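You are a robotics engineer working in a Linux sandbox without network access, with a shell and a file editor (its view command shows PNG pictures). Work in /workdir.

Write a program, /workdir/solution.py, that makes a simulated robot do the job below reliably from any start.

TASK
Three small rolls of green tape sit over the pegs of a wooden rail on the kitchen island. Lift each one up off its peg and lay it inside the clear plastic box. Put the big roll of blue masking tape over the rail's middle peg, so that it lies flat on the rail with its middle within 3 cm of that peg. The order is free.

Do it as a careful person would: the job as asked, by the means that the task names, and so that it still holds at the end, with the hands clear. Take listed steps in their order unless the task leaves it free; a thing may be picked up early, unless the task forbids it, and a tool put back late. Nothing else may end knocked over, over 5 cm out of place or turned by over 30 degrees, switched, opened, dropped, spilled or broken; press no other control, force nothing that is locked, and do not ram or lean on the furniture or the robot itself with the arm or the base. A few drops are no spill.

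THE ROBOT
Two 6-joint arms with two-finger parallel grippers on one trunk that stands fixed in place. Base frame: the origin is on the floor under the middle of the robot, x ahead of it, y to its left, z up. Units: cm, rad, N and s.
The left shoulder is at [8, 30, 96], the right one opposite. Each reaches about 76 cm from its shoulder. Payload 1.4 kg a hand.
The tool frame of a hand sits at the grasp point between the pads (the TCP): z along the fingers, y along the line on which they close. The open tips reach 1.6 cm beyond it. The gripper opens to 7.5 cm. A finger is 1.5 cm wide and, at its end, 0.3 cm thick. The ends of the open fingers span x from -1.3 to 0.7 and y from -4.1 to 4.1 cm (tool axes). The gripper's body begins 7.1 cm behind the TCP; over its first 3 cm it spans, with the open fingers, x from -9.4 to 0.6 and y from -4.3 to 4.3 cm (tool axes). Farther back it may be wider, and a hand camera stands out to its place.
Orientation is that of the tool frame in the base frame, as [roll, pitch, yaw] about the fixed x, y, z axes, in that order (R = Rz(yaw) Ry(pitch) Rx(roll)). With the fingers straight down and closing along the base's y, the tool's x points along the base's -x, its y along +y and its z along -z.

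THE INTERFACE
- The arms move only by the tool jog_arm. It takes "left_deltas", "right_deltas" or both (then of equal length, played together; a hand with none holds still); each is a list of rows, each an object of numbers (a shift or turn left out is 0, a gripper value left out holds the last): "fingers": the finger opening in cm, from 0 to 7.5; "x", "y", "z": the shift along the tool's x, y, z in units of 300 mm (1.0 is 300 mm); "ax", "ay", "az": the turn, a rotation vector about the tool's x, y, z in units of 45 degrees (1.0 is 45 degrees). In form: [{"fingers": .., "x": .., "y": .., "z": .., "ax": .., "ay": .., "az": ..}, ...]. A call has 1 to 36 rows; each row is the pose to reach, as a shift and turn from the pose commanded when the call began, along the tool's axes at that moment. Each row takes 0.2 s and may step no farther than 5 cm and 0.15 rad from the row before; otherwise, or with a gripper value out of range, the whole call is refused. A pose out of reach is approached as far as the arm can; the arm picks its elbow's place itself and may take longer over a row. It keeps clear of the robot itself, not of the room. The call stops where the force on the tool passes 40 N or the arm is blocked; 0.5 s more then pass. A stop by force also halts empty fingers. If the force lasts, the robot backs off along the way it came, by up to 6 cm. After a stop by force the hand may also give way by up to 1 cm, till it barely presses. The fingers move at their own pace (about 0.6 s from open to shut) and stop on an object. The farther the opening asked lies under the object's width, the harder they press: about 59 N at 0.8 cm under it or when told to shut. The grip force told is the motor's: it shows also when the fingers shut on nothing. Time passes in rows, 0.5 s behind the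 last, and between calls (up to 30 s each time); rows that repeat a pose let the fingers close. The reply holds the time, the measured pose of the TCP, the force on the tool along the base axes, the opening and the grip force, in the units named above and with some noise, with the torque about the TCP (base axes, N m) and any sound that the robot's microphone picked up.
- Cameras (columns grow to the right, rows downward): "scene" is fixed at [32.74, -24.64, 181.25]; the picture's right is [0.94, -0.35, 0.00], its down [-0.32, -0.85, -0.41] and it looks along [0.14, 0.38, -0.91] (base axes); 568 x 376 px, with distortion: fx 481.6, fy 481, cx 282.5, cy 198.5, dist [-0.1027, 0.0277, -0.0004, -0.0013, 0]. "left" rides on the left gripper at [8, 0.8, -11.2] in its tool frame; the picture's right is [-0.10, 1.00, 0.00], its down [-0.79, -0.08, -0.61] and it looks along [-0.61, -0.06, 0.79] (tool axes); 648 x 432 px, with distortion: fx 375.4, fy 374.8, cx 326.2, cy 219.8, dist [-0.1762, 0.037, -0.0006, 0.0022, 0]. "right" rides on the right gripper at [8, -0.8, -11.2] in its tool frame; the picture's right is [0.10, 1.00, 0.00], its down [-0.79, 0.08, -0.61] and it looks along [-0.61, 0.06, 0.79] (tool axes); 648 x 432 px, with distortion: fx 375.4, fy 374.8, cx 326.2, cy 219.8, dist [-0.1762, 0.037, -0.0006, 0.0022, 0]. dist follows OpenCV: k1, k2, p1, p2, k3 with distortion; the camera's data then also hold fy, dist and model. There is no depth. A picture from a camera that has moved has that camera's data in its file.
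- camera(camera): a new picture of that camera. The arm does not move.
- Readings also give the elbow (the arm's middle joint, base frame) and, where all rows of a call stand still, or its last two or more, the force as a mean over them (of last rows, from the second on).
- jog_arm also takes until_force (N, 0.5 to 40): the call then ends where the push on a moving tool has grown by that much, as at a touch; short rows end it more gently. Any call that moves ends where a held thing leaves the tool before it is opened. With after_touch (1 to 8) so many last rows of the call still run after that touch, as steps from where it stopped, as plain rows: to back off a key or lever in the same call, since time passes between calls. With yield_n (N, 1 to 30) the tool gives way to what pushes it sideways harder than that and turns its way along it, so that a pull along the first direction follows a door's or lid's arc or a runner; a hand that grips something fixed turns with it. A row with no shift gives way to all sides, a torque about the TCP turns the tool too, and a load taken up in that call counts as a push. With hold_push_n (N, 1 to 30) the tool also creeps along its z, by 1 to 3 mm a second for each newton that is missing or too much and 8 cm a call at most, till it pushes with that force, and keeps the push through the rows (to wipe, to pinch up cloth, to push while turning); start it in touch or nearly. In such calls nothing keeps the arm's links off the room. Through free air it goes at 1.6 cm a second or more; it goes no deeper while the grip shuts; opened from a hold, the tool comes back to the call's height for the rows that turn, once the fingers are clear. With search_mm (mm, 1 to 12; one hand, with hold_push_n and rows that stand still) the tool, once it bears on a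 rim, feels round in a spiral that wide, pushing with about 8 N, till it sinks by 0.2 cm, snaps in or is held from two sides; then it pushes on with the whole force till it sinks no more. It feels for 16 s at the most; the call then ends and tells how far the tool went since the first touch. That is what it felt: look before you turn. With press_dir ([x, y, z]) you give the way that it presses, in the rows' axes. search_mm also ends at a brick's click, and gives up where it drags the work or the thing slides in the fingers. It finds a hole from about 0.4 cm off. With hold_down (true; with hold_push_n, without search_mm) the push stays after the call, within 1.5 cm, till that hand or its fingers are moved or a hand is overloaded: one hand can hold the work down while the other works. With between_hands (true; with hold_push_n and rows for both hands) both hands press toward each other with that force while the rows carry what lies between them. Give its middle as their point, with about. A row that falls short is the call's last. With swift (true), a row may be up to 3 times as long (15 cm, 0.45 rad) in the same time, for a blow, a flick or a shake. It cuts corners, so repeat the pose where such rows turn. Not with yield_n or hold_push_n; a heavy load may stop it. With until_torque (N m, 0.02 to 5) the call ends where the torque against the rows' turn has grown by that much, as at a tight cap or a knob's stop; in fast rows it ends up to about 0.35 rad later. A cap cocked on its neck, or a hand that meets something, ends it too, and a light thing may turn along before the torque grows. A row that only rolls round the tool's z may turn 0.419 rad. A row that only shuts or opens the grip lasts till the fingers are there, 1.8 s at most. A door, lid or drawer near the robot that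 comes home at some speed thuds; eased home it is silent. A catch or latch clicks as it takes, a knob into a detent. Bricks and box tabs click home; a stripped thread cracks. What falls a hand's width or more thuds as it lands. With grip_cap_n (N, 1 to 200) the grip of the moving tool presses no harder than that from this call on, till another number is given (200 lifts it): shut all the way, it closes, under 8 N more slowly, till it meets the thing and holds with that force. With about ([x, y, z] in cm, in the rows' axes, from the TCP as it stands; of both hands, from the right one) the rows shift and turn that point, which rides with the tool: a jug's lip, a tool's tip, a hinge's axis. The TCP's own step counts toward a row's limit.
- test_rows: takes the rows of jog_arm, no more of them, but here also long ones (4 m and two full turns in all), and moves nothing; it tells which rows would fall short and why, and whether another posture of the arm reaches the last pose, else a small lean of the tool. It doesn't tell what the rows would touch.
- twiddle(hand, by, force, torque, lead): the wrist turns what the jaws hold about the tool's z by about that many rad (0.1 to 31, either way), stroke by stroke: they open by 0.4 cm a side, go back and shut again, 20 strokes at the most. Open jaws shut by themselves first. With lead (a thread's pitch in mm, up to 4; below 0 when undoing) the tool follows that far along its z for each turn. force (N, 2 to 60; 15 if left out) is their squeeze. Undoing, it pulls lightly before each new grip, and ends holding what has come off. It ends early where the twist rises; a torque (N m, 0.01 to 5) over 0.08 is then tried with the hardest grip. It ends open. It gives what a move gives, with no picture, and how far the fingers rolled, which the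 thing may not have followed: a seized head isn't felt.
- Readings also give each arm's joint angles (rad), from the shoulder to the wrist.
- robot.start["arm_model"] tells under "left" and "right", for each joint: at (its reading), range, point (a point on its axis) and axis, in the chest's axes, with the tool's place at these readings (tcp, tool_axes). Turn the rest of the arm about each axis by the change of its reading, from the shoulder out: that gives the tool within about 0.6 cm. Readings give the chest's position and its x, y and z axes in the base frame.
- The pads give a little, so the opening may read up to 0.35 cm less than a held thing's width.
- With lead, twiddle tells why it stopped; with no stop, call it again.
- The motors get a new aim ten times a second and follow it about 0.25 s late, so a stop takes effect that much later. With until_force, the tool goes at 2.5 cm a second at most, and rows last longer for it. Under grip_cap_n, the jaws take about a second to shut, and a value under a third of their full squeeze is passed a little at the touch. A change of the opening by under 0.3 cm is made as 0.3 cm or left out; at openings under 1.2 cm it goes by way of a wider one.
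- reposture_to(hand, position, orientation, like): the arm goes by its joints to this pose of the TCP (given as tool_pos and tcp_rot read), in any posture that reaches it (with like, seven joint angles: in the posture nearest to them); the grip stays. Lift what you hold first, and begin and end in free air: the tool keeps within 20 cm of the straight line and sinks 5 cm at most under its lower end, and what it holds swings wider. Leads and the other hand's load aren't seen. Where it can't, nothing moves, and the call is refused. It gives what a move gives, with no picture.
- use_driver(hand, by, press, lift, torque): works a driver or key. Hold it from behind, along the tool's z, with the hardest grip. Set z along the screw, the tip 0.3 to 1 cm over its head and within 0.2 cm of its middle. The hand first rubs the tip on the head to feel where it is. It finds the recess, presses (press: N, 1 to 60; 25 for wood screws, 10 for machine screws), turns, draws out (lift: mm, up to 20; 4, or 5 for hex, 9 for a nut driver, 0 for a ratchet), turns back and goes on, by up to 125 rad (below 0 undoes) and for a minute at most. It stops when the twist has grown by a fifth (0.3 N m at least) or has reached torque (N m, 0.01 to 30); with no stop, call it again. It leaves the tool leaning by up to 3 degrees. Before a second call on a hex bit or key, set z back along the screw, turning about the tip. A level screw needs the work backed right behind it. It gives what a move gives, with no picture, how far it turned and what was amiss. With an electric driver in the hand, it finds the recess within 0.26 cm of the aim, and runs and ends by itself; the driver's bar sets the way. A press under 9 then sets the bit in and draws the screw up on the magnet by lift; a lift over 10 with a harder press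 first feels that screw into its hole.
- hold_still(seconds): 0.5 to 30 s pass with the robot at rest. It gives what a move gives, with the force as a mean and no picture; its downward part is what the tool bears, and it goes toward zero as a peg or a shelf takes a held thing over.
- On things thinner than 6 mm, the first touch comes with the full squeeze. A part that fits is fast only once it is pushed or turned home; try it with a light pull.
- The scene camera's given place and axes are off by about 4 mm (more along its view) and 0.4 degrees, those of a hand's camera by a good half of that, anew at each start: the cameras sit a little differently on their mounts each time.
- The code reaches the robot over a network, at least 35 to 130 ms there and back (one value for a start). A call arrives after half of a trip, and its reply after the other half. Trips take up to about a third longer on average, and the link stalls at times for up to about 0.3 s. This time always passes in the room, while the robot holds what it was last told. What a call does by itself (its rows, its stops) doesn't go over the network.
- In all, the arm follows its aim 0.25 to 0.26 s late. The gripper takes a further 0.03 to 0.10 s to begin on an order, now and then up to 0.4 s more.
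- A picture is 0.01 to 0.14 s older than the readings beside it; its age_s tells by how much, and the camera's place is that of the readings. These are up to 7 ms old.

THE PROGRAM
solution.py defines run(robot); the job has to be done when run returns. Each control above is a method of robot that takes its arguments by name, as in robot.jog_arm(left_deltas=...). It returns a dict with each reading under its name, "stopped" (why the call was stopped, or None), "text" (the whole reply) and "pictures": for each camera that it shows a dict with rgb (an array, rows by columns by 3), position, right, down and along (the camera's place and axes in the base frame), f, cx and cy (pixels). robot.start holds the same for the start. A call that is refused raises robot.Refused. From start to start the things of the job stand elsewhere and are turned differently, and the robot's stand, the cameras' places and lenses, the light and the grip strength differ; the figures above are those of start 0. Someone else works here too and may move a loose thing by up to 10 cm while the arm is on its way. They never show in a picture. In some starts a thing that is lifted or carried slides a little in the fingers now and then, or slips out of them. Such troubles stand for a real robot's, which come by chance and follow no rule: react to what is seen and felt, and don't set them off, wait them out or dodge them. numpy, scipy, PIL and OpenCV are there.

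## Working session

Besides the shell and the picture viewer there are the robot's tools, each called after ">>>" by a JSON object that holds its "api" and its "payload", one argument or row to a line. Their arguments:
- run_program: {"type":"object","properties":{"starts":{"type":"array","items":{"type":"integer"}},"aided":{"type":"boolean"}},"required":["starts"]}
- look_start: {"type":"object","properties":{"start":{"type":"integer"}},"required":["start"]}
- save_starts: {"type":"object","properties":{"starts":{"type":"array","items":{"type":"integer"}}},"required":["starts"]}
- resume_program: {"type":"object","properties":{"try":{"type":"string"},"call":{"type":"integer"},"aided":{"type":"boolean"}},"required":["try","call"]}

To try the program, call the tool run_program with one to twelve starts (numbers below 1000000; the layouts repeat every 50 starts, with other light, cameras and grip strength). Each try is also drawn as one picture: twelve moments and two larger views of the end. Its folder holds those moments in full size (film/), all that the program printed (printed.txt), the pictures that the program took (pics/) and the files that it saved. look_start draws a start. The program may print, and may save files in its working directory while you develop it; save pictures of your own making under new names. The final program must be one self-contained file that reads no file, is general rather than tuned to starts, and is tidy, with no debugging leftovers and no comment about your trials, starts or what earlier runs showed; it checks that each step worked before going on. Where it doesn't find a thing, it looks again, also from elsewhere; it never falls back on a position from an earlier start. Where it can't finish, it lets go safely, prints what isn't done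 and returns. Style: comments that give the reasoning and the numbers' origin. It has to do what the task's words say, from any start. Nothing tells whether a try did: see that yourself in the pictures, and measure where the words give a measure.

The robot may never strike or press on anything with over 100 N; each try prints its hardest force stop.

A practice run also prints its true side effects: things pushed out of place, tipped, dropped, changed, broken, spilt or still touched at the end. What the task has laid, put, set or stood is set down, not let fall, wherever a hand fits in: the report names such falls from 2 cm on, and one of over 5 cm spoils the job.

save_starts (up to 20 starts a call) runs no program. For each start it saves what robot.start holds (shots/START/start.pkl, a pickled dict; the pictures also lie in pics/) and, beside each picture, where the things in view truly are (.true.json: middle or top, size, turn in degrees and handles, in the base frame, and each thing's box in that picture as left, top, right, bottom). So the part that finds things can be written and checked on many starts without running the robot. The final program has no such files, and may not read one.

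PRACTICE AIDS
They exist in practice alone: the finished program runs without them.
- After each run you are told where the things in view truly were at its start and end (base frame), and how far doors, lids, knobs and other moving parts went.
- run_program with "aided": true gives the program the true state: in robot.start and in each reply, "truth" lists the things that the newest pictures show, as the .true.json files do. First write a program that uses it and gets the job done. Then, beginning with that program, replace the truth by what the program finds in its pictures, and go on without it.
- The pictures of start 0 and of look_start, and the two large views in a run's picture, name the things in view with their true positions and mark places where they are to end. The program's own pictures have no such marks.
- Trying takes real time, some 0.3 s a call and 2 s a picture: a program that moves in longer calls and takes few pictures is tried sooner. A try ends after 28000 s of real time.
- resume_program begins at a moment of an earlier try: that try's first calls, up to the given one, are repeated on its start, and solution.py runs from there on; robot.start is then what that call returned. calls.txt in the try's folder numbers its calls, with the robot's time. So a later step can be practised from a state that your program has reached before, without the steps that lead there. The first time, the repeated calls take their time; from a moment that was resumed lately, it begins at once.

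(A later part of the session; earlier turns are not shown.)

>>> {"api": "run_program", "payload": {
  "starts": [200,201,202,203,204,205,206,207,208,209]
}}

```text
start 200: the program ran to its end; ended at 714 s after 284 calls; force stops 0; side effects: none; picture: runs/031_start200/film.png
truly, at the start (base frame, cm): insulating tape middle [62.0, 19.8, 93.5], turned -90.0 degrees; food box top [47.1, -6.8, 89.2], turned -104.0 degrees; insulating tape middle [62.0, 3.8, 93.5], turned -90.0 degrees; insulating tape middle [62.0, 11.8, 93.5], turned -90.0 degrees; masking tape roll middle [47.3, 15.0, 90.6], turned 176.0 degrees; dowelled rail middle [62.0, 11.8, 90.7], turned -90.0 degrees; food box middle [47.1, -6.8, 91.8], turned -104.0 degrees; soft-face mallet middle [50.6, -23.9, 90.6], turned -3.0 degrees; dowel 1 middle [62.0, 19.8, 93.8], slid to 0.0 (shut -0.1, open 1.5); dowel 2 middle [62.0, 11.8, 93.8], slid to 0.0 (shut -0.1, open 1.5); dowel 3 middle [62.0, 3.8, 93.8], slid to 0.0 (shut -0.1, open 1.5)
truly, at the end (base frame, cm): insulating tape middle [48.3, -3.4, 90.1], turned -61.0 degrees; food box top [47.2, -6.8, 89.2], turned -104.0 degrees; insulating tape middle [46.5, -10.6, 90.1], turned -176.0 degrees; insulating tape middle [47.6, -6.9, 92.0], turned -110.0 degrees; masking tape roll middle [62.0, 10.7, 94.4], turned 165.0 degrees; dowelled rail middle [62.0, 11.8, 90.7], turned -90.0 degrees; soft-face mallet middle [50.6, -23.9, 90.6], turned -3.0 degrees
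truly, parts that move: dowel 1 slides from -1 (shut) to 15 (open) mm: 0 at the start, 0 to 0 on the way, 0 at the end; dowel 2 slides from -1 (shut) to 15 (open) mm: 0 at the start, 0 to 0 on the way, 0 at the end; dowel 3 slides from -1 (shut) to 15 (open) mm: 0 at the start, 0 to 0 on the way, 0 at the end
Looking again: the left arm was stopped on its way.
Looking again: the roll has slipped out of the fingers.
Done.

start 201: the program ran to its end; ended at 644 s after 274 calls; force stops 0; side effects: none; picture: runs/031_start201/film.png
truly, at the start (base frame, cm): insulating tape middle [62.0, 11.5, 93.5], turned -90.0 degrees; food box top [53.4, -17.6, 89.2], turned -1.0 degrees; insulating tape middle [62.0, -4.5, 93.5], turned -90.0 degrees; insulating tape middle [62.0, 3.5, 93.5], turned -90.0 degrees; masking tape roll middle [44.7, 3.8, 90.6], turned 51.0 degrees; dowelled rail middle [62.0, 3.5, 90.7], turned -90.0 degrees; food box middle [53.4, -17.6, 91.8], turned -1.0 degrees; soft-face mallet middle [50.5, -33.0, 90.6], turned 0.0 degrees; dowel 1 middle [62.0, 11.5, 93.8], slid to 0.0 (shut -0.1, open 1.5); dowel 3 middle [62.0, -4.5, 93.8], slid to 0.0 (shut -0.1, open 1.5); dowel 2 middle [62.0, 3.5, 93.8], slid to 0.0 (shut -0.1, open 1.5)
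truly, at the end (base frame, cm): insulating tape middle [57.2, -17.4, 90.1], turned -23.0 degrees; food box top [53.4, -17.6, 89.2], turned -1.0 degrees; insulating tape middle [54.2, -17.3, 92.0], turned -72.0 degrees; insulating tape middle [50.1, -17.6, 90.1], turned 157.0 degrees; masking tape roll middle [61.7, 3.7, 94.4], turned 38.0 degrees; dowelled rail middle [62.0, 3.5, 90.7], turned -90.0 degrees; soft-face mallet middle [50.5, -33.0, 90.6], turned 0.0 degrees; food box middle [53.4, -17.6, 91.8], turned -1.0 degrees
truly, parts that move: dowel 1 slides from -1 (shut) to 15 (open) mm: 0 at the start, 0 to 0 on the way, 0 at the end; dowel 3 slides from -1 (shut) to 15 (open) mm: 0 at the start, 0 to 0 on the way, 0 at the end; dowel 2 slides from -1 (shut) to 15 (open) mm: 0 at the start, 0 to 0 on the way, 0 at the end
Done.

start 202: the program ran to its end; ended at 782 s after 326 calls; force stops 0; side effects: none; picture: runs/031_start202/film.png
truly, at the start (base frame, cm): insulating tape middle [67.0, 13.7, 93.5], turned -90.0 degrees; food box top [50.3, -5.4, 89.2], turned -62.0 degrees; insulating tape middle [67.0, -2.3, 93.5], turned -90.0 degrees; insulating tape middle [67.0, 5.7, 93.5], turned -90.0 degrees; masking tape roll middle [54.6, 14.6, 90.6], turned -174.0 degrees; dowelled rail middle [67.0, 5.7, 90.7], turned -90.0 degrees; food box middle [50.3, -5.4, 91.8], turned -62.0 degrees; soft-face mallet middle [55.5, -30.8, 90.6], turned 0.0 degrees; dowel 1 middle [67.0, 13.7, 93.8], slid to 0.0 (shut -0.1, open 1.5); dowel 2 middle [67.0, 5.7, 93.8], slid to 0.0 (shut -0.1, open 1.5)
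truly, at the end (base frame, cm): insulating tape middle [48.7, -1.8, 90.1], turned -13.0 degrees; food box top [50.2, -5.3, 89.2], turned -62.0 degrees; insulating tape middle [51.9, -8.3, 90.1], turned -154.0 degrees; insulating tape middle [50.5, -5.1, 92.0], turned -84.0 degrees; masking tape roll middle [66.6, 5.4, 94.4], turned 158.0 degrees; dowelled rail middle [67.0, 5.7, 90.7], turned -90.0 degrees
truly, parts that move: dowel 1 slides from -1 (shut) to 15 (open) mm: 0 at the start, 0 to 0 on the way, 0 at the end; dowel 2 slides from -1 (shut) to 15 (open) mm: 0 at the start, 0 to 0 on the way, 0 at the end; dowel 3 slides from -1 (shut) to 15 (open) mm: 0 at the start, 0 to 0 on the way, 0 at the end
Looking again: the green roll is harder to reach than it seemed.
Looking again: the green roll isn't where it was expected.
Done.

start 203: the program ran to its end; ended at 664 s after 276 calls; force stops 0; side effects: none; picture: runs/031_start203/film.png
truly, at the start (base frame, cm): insulating tape middle [62.0, 6.7, 93.5], turned -90.0 degrees; food box top [45.0, -21.6, 89.2], turned -22.0 degrees; insulating tape middle [62.0, -9.3, 93.5], turned -90.0 degrees; insulating tape middle [62.0, -1.3, 93.5], turned -90.0 degrees; masking tape roll middle [47.5, -5.9, 90.6], turned 140.0 degrees; dowelled rail middle [62.0, -1.3, 90.7], turned -90.0 degrees; food box middle [45.0, -21.6, 91.8], turned -22.0 degrees; soft-face mallet middle [50.6, -37.0, 90.6], turned -3.0 degrees; dowel 1 middle [62.0, 6.7, 93.8], slid to 0.0 (shut -0.1, open 1.5); dowel 3 middle [62.0, -9.3, 93.8], slid to 0.0 (shut -0.1, open 1.5); dowel 2 middle [62.0, -1.3, 93.8], slid to 0.0 (shut -0.1, open 1.5)
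truly, at the end (base frame, cm): insulating tape middle [48.3, -23.1, 90.1], turned -79.0 degrees; food box top [45.0, -21.6, 89.2], turned -22.0 degrees; insulating tape middle [41.8, -20.2, 90.1], turned 16.0 degrees; insulating tape middle [45.7, -21.4, 92.0], turned -117.0 degrees; masking tape roll middle [61.8, -1.9, 94.4], turned 128.0 degrees; dowelled rail middle [62.0, -1.3, 90.7], turned -90.0 degrees; food box middle [45.0, -21.6, 91.8], turned -22.0 degrees; soft-face mallet middle [50.6, -37.0, 90.6], turned -3.0 degrees
truly, parts that move: dowel 1 slides from -1 (shut) to 15 (open) mm: 0 at the start, 0 to 0 on the way, 0 at the end; dowel 3 slides from -1 (shut) to 15 (open) mm: 0 at the start, 0 to 0 on the way, 0 at the end; dowel 2 slides from -1 (shut) to 15 (open) mm: 0 at the start, 0 to 0 on the way, 0 at the end
Looking again: the blue roll isn't where it was expected.
Done.

start 204: the program ran to its end; ended at 627 s after 268 calls; force stops 0; side effects: none; picture: runs/031_start204/film.png
truly, at the start (base frame, cm): insulating tape middle [67.0, 22.5, 93.5], turned -90.0 degrees; food box top [49.9, 0.9, 89.2], turned 82.0 degrees; insulating tape middle [67.0, 6.5, 93.5], turned -90.0 degrees; insulating tape middle [67.0, 14.5, 93.5], turned -90.0 degrees; masking tape roll middle [55.6, 27.5, 90.6], turned 118.0 degrees; dowelled rail middle [67.0, 14.5, 90.7], turned -90.0 degrees; soft-face mallet middle [55.5, -22.0, 90.6], turned 0.0 degrees; food box middle [49.9, 0.9, 91.8], turned 82.0 degrees; dowel 1 middle [67.0, 22.5, 93.8], slid to 0.0 (shut -0.1, open 1.5); dowel 2 middle [67.0, 14.5, 93.8], slid to 0.0 (shut -0.1, open 1.5); dowel 3 middle [67.0, 6.5, 93.8], slid to 0.0 (shut -0.1, open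 1.5)
truly, at the end (base frame, cm): insulating tape middle [50.9, 4.6, 90.1], turned -34.0 degrees; food box top [50.1, 0.8, 89.2], turned 82.0 degrees; insulating tape middle [50.5, 1.1, 92.0], turned -95.0 degrees; insulating tape middle [49.9, -2.7, 90.1], turned -81.0 degrees; masking tape roll middle [67.4, 14.8, 94.4], turned 129.0 degrees; dowelled rail middle [67.0, 14.5, 90.7], turned -90.0 degrees
truly, parts that move: dowel 1 slides from -1 (shut) to 15 (open) mm: 0 at the start, 0 to 0 on the way, 0 at the end; dowel 2 slides from -1 (shut) to 15 (open) mm: 0 at the start, 0 to 0 on the way, 0 at the end; dowel 3 slides from -1 (shut) to 15 (open) mm: 0 at the start, 0 to 0 on the way, 0 at the end
Done.

start 205: the program ran to its end; ended at 638 s after 271 calls; force stops 0; side effects: none; picture: runs/031_start205/film.png
truly, at the start (base frame, cm): insulating tape middle [62.0, 20.9, 93.5], turned -90.0 degrees; food box top [46.7, -8.6, 89.2], turned 166.0 degrees; insulating tape middle [62.0, 4.9, 93.5], turned -90.0 degrees; insulating tape middle [62.0, 12.9, 93.5], turned -90.0 degrees; masking tape roll middle [46.7, 26.0, 90.6], turned 155.0 degrees; dowelled rail middle [62.0, 12.9, 90.7], turned -90.0 degrees; food box middle [46.7, -8.6, 91.8], turned 166.0 degrees; soft-face mallet middle [50.5, -23.9, 90.6], turned 2.0 degrees; dowel 1 middle [62.0, 20.9, 93.8], slid to 0.0 (shut -0.1, open 1.5); dowel 2 middle [62.0, 12.9, 93.8], slid to 0.0 (shut -0.1, open 1.5); dowel 3 middle [62.0, 4.9, 93.8], slid to 0.0 (shut -0.1, open 1.5)
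truly, at the end (base frame, cm): insulating tape middle [50.2, -9.4, 90.1], turned -61.0 degrees; food box top [46.7, -8.6, 89.2], turned 166.0 degrees; insulating tape middle [46.9, -8.4, 92.0], turned -88.0 degrees; insulating tape middle [43.3, -7.7, 90.1], turned -41.0 degrees; masking tape roll middle [62.7, 12.4, 94.4], turned 128.0 degrees; dowelled rail middle [62.0, 12.9, 90.7], turned -90.0 degrees; soft-face mallet middle [50.5, -23.9, 90.6], turned 2.0 degrees
truly, parts that move: dowel 1 slides from -1 (shut) to 15 (open) mm: 0 at the start, 0 to 0 on the way, 0 at the end; dowel 2 slides from -1 (shut) to 15 (open) mm: 0 at the start, 0 to 0 on the way, 0 at the end; dowel 3 slides from -1 (shut) to 15 (open) mm: 0 at the start, 0 to 0 on the way, 0 at the end
Done.

start 206: the program ran to its end; ended at 700 s after 284 calls; force stops 0; side effects: none; picture: runs/031_start206/film.png
truly, at the start (base frame, cm): insulating tape middle [67.0, 21.6, 93.5], turned -90.0 degrees; food box top [53.8, -6.0, 89.2], turned -102.0 degrees; insulating tape middle [67.0, 5.6, 93.5], turned -90.0 degrees; insulating tape middle [67.0, 13.6, 93.5], turned -90.0 degrees; masking tape roll middle [53.2, 12.3, 90.6], turned 152.0 degrees; dowelled rail middle [67.0, 13.6, 90.7], turned -90.0 degrees; food box middle [53.8, -6.0, 91.8], turned -102.0 degrees; soft-face mallet middle [55.5, -22.9, 90.6], turned 0.0 degrees; dowel 1 middle [67.0, 21.6, 93.8], slid to 0.0 (shut -0.1, open 1.5); dowel 3 middle [67.0, 5.6, 93.8], slid to 0.0 (shut -0.1, open 1.5)
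truly, at the end (base frame, cm): insulating tape middle [54.3, -2.2, 90.1], turned -53.0 degrees; food box top [53.5, -5.7, 89.2], turned -98.0 degrees; insulating tape middle [53.9, -5.8, 92.0], turned -108.0 degrees; insulating tape middle [53.2, -9.2, 90.1], turned -66.0 degrees; masking tape roll middle [66.6, 13.7, 94.4], turned 158.0 degrees; dowelled rail middle [67.0, 13.6, 90.7], turned -90.0 degrees
truly, parts that move: dowel 1 slides from -1 (shut) to 15 (open) mm: 0 at the start, 0 to 0 on the way, 0 at the end; dowel 3 slides from -1 (shut) to 15 (open) mm: 0 at the start, 0 to 0 on the way, 0 at the end; near island cabinet top drawer slides from 0 (shut) to 460 (open) mm: 0 at the start, 0 to 0 on the way, 0 at the end; dowel 2 slides from -1 (shut) to 15 (open) mm: 0 at the start, 0 to 0 on the way, 0 at the end
Done.

start 207: the program ran to its end; ended at 578 s after 255 calls; force stops 0; side effects: none; picture: runs/031_start207/film.png
truly, at the start (base frame, cm): insulating tape middle [57.0, 2.1, 93.5], turned -90.0 degrees; food box top [41.1, -26.5, 89.2], turned -22.0 degrees; insulating tape middle [57.0, -13.9, 93.5], turned -90.0 degrees; insulating tape middle [57.0, -5.9, 93.5], turned -90.0 degrees; masking tape roll middle [42.6, 8.5, 90.6], turned 65.0 degrees; dowelled rail middle [57.0, -5.9, 90.7], turned -90.0 degrees; food box middle [41.1, -26.5, 91.8], turned -22.0 degrees; soft-face mallet middle [45.5, -42.4, 90.6], turned 0.0 degrees; dowel 1 middle [57.0, 2.1, 93.8], slid to 0.0 (shut -0.1, open 1.5)
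truly, at the end (base frame, cm): insulating tape middle [37.9, -24.9, 90.1], turned -42.0 degrees; food box top [41.2, -26.5, 89.2], turned -22.0 degrees; insulating tape middle [44.6, -27.7, 90.1], turned -77.0 degrees; insulating tape middle [41.8, -26.3, 92.0], turned -65.0 degrees; masking tape roll middle [56.4, -5.1, 94.4], turned 54.0 degrees; dowelled rail middle [57.0, -5.9, 90.7], turned -90.0 degrees; food box middle [41.2, -26.5, 91.8], turned -22.0 degrees; soft-face mallet middle [45.5, -42.4, 90.6], turned 0.0 degrees
truly, parts that move: dowel 1 slides from -1 (shut) to 15 (open) mm: 0 at the start, 0 to 0 on the way, 0 at the end; dowel 2 slides from -1 (shut) to 15 (open) mm: 0 at the start, 0 to 0 on the way, 0 at the end; dowel 3 slides from -1 (shut) to 15 (open) mm: 0 at the start, 0 to 0 on the way, 0 at the end
Done.

start 208: the program ran to its end; ended at 671 s after 295 calls; force stops 0; side effects: none; picture: runs/031_start208/film.png
truly, at the start (base frame, cm): insulating tape middle [62.0, 31.7, 93.5], turned -90.0 degrees; food box top [49.1, 3.0, 89.2], turned -172.0 degrees; insulating tape middle [62.0, 15.7, 93.5], turned -90.0 degrees; insulating tape middle [62.0, 23.7, 93.5], turned -90.0 degrees; masking tape roll middle [42.6, 18.0, 90.6], turned 167.0 degrees; dowelled rail middle [62.0, 23.7, 90.7], turned -90.0 degrees; food box middle [49.1, 3.0, 91.8], turned -172.0 degrees; soft-face mallet middle [50.5, -12.8, 90.6], turned 0.0 degrees
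truly, at the end (base frame, cm): insulating tape middle [45.4, 2.1, 90.1], turned -147.0 degrees; food box top [49.1, 2.9, 89.2], turned -172.0 degrees; insulating tape middle [49.3, 2.5, 92.0], turned -135.0 degrees; insulating tape middle [52.8, 3.2, 90.1], turned -111.0 degrees; masking tape roll middle [62.0, 23.0, 94.4], turned 165.0 degrees; dowelled rail middle [62.0, 23.7, 90.7], turned -90.0 degrees; dowel 1 middle [62.0, 31.7, 93.8], slid to 0.0 (shut -0.1, open 1.5)
truly, parts that move: dowel 1 slides from -1 (shut) to 15 (open) mm: 0 at the start, 0 to 0 on the way, 0 at the end; dowel 2 slides from -1 (shut) to 15 (open) mm: 0 at the start, 0 to 0 on the way, 0 at the end; dowel 3 slides from -1 (shut) to 15 (open) mm: 0 at the start, 0 to 0 on the way, 0 at the end; near island cabinet top drawer slides from 0 (shut) to 460 (open) mm: 0 at the start, 0 to 0 on the way, 0 at the end
Looking again: the blue roll isn't where it was expected.
Done.

start 209: the program ran to its end; ended at 657 s after 278 calls; force stops 0; side effects: none; picture: runs/031_start209/film.png
truly, at the start (base frame, cm): insulating tape middle [67.0, 12.4, 93.5], turned -90.0 degrees; food box top [50.7, -16.6, 89.2], turned -155.0 degrees; insulating tape middle [67.0, -3.6, 93.5], turned -90.0 degrees; insulating tape middle [67.0, 4.4, 93.5], turned -90.0 degrees; masking tape roll middle [55.8, 13.5, 90.6], turned 40.0 degrees; dowelled rail middle [67.0, 4.4, 90.7], turned -90.0 degrees; food box middle [50.7, -16.6, 91.8], turned -155.0 degrees; soft-face mallet middle [55.5, -32.1, 90.6], turned 0.0 degrees; dowel 1 middle [67.0, 12.4, 93.8], slid to 0.0 (shut -0.1, open 1.5); dowel 2 middle [67.0, 4.4, 93.8], slid to 0.0 (shut -0.1, open 1.5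)
truly, at the end (base frame, cm): insulating tape middle [47.3, -18.4, 90.1], turned -164.0 degrees; food box top [50.7, -16.6, 89.2], turned -155.0 degrees; insulating tape middle [50.2, -16.6, 92.0], turned -47.0 degrees; insulating tape middle [53.8, -15.1, 90.1], turned -74.0 degrees; masking tape roll middle [67.4, 3.8, 94.4], turned 24.0 degrees; dowelled rail middle [67.0, 4.4, 90.7], turned -90.0 degrees; food box middle [50.7, -16.6, 91.8], turned -155.0 degrees; soft-face mallet middle [55.5, -32.1, 90.6], turned 0.0 degrees
truly, parts that move: dowel 1 slides from -1 (shut) to 15 (open) mm: 0 at the start, 0 to 0 on the way, 0 at the end; dowel 2 slides from -1 (shut) to 15 (open) mm: 0 at the start, 0 to 0 on the way, 0 at the end; dowel 3 slides from -1 (shut) to 15 (open) mm: 0 at the start, 0 to 0 on the way, 0 at the end
Done.
```

```bash
cd /workdir && python3 dev/anom.py 031; ls runs/031_start200; cat runs/031_start200/printed.txt
```

```text
031_start200 la45:1.4 T(was stopped on its way)#21 T(ped out of the fingers)#21 ra60:2.9 rw35:1.3 la45:1.9 lw25:1.3 la45:1.0 lw35:0.4 lB45:0.6
       #267 hold [ 0.37 -0.21 0.06] [-0.02 -0.02] 0.69 gap 1.22
031_start201 la45:1.6 rw30:1.1 la50:2.3 rw25:1.8 ra50:1.1 rw35:0.2 lB45:0.7
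       #76 after release [ 4.83 12.73 -5.06] 0.85
031_start202 la60:3.2 lw25:2.0 T(o reach than it seemed)#90 ra65:3.6 rw30:0.9 la60:2.0 lw35:0.6 T( where it was expected)#207 la45:1.0 lw35:0.6 lB45:1.8
       #108 hold [-0.05 0. 0.12] [-0.06 -0. ] 0.58 gap 6.07
       #112 hold [0.25 0.04 0.07] [-0.01 0.01] 0.63 gap 6.07
       #207 confirm [56.78 26.09 89.82] [0. 0. 0.] [0. 0.] 0.00
031_start203 la50:2.0 rw35:0.7 ra50:3.3 rw25:0.7 la55:2.1 rw35:0.3 lB45:1.2 T( where it was expected)#235 lB45:1.2
       #19 hold [-0.18 -0.13 0.18] [ 0.07 -0.02] 0.64 gap 5.98
       #23 hold [-0.27 -0.02 0.41] [0. 0.] 0.67 gap 5.98
       #58 box seen [ 0.31 0.33 -0.07] 0.75 0.58
       #132 box seen [ 0.54 1.05 -0.55] -0.93 0.75
       #235 confirm [48.15 -5.69 90.64] [0. 0. 0.] [0. 0.] 0.00
       #255 hold [ 0.61 -0.28 -0. ] [-0.04 0. ] 0.61 gap 1.19
031_start204 la50:1.1 lw30:0.4 la50:1.6 lw30:0.8 la55:1.1 lw35:0.1 lB40:1.0
       #26 hold [0.16 0.02 0.28] [ 0. -0.] 0.56 gap 6.06
       #30 hold [ 0.53 -0.09 0.23] [-0.02 0. ] 0.59 gap 6.06
       #104 hold [-1.88 -0.08 0.06] [ 0.07 -0.07] 0.50 gap 6.09
031_start205 la45:1.4 rw30:0.4 la45:1.8 rw30:1.0 la50:0.8 rw30:0.1 lB45:0.5
       #252 hold [ 0.31 -0.19 0.03] [-0.08 -0.02] 0.68 gap 1.13
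       #256 hold [ 0.37 -0.27 -0.01] [-0.08 -0.03] 0.67 gap 1.13
031_start206 la60:3.7 lw25:2.8 lB35:2.1 la55:4.9 lw35:3.7 la60:1.6 lw35:0.6 lB45:1.3
       #94 hold [-0.17 -0.72 0.67] [ 0. -0.03] 0.66 gap 0.95
       #140 after release [11.92 -9.75 -5.36] 0.95
031_start207 la45:0.7 rw20:0.2 ra35:1.1 rw20:0.8 ra40:0.4 rw25:0.1 rB40:0.1
       #111 after release [10.74 7.11 -5.16] 0.94
       #240 hold [-0.09 0.52 0.29] [-0. 0.] 0.67 gap 1.18
031_start208 la45:1.2 lw20:0.7 la45:1.7 lw20:1.2 la45:0.6 lw30:0.1 lB40:0.2 T( where it was expected)#251 lB40:0.2
       #251 confirm [49.71 16.01 90.79] [ 5.95 -2.09 0.14] [ 0.01 -0.01] 1.00
       #271 hold [-0.03 -0.62 0.01] [-0. -0.] 0.65 gap 0.91
       #275 hold [-0.02 -0.6 0. ] [-0.01 0. ] 0.66 gap 0.91
031_start209 la60:2.5 rw35:1.4 la60:4.1 rw30:1.9 ra60:1.5 rw35:0.4 lB50:2.0
       #63 box seen [ 0.86 -1.16 -0.36] 0.82 0.72
       #142 box seen [-0.01 0.11 -0.04] 0.70 0.54
       #258 hold [ 0.91 -0.19 -0.24] [-0.01 -0.01] 0.73 gap 1.24
calls.txt
film
film.png
notes.txt
pics
printed.txt
solution.py
views.pkl
Looking again: the left arm was stopped on its way.
Looking again: the roll has slipped out of the fingers.
Done.
```

View /workdir/runs/031_start200/film.png

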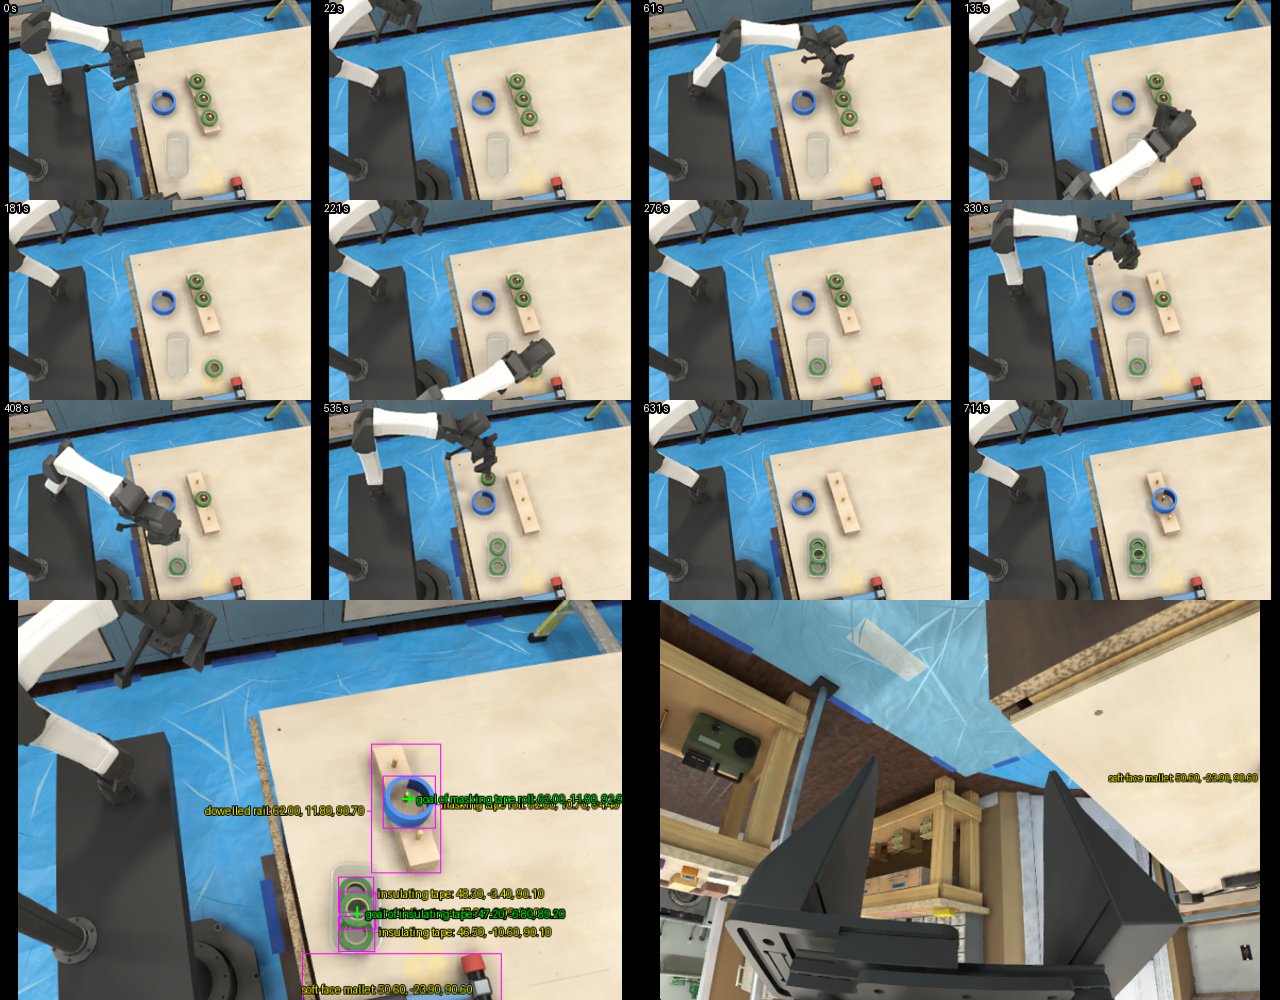

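```bash
cd /workdir && grep -n -B14 -A8 "was stopped on its way" runs/031_start200/notes.txt | cut -c1-170 | head -60; sed -n 15,24p runs/031_start200/calls.txt | cut -c1-200
```

```text
32-    mark g [61.24 11.71 93.55] [0.24 0.02 0.3 ] [-0.  0.] 0.87
33-    learn 1.29 [0.99 0.98 1.  ] [ 0.04  0.28 -0.17 -3.58  0.47  0.64] [-2.74  0.06  0.35]
34-   confirm [61.27 19.75 93.61] [-0.04  0.02  0.03] [ 0. -0.] 0.91
35-    l 7 at [60.75 20.04 95.1 ] lag [ 0.08  0.15 -0.27] F [ 3.8 -0.5  0.3] gap 7.51  
36-    l 3 at [60.68 19.97 94.4 ] lag [ 0.02  0.08 -0.53] F [ 3.9 -0.5  0. ] gap 7.51  
37-    l 2 at [60.7  20.11 94.37] lag [-0.07  0.03 -0.81] F [ 0.4  0.4 -1. ] gap 7.51  
38-   grasp miss [-0.03 -0.1  -0.28]
39-    l 7 at [60.74 20.11 94.4 ] lag [-0.02  0.03 -0.78] F [ 2.7 -0.4  0.5] gap 5.99  
40-    l 11 at [60.72 20.17 99.4 ] lag [-0.05  0.09 -0.45] F [-8.9  0.5 -3.7] gap 5.99  
41-    pic left call 21
42-   hold [-0.07 -0.01  0.21] [-0. -0.] 0.90 gap 5.99
43-LAY [52.   26.   88.85] cost 1.19 tilt 0.00 az -14.96
44-    !! stopped in row 7 (left hand): the held thing left the tool; the commanded pose is now the measured one
45-    l 36 at [ 60.39  20.18 101.31] lag [ 8.82 -5.73 -1.24] F [-13.    0.3  -5.7] gap 3.75 stopped in row 7 (left hand): the held thing left the tool; the commanded pos
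46:TROUBLE the left arm was stopped on its way
47-TROUBLE the roll has slipped out of the fingers
48-    l 36 at [ 33.51  44.23 109.24] lag [0.38 0.1  0.13] F [ 3.4 -0.1  3.9] gap 7.51  
49-    l 19 at [ 24.    46.06 104.05] lag [0.01 0.05 0.04] F [-1.  -0.3  1.3] gap 7.51  
50-    pic scene call 25
51-  boxes 1.90/0.82 0.91/0.44 0.65/0.23
52-  rail [60.9 12.  92.6] 90.00 2.77 box [46.38 -6.76 94.7 ] 75.79 0.82
53-  roll green roll [61.24  3.75 93.55] [0. 0. 1.] 0.94
54-  roll green roll [61.24 11.71 93.55] [0. 0. 1.] 0.93
15 60.7 s jog_arm
16 61.9 s jog_arm
17 62.9 s jog_arm
18 65.5 s jog_arm
19 68.3 s jog_arm
20 69.8 s hold_still
21 69.9 s camera
22 72.1 s jog_arm
23 79.9 s jog_arm
24 84.4 s jog_arm
```

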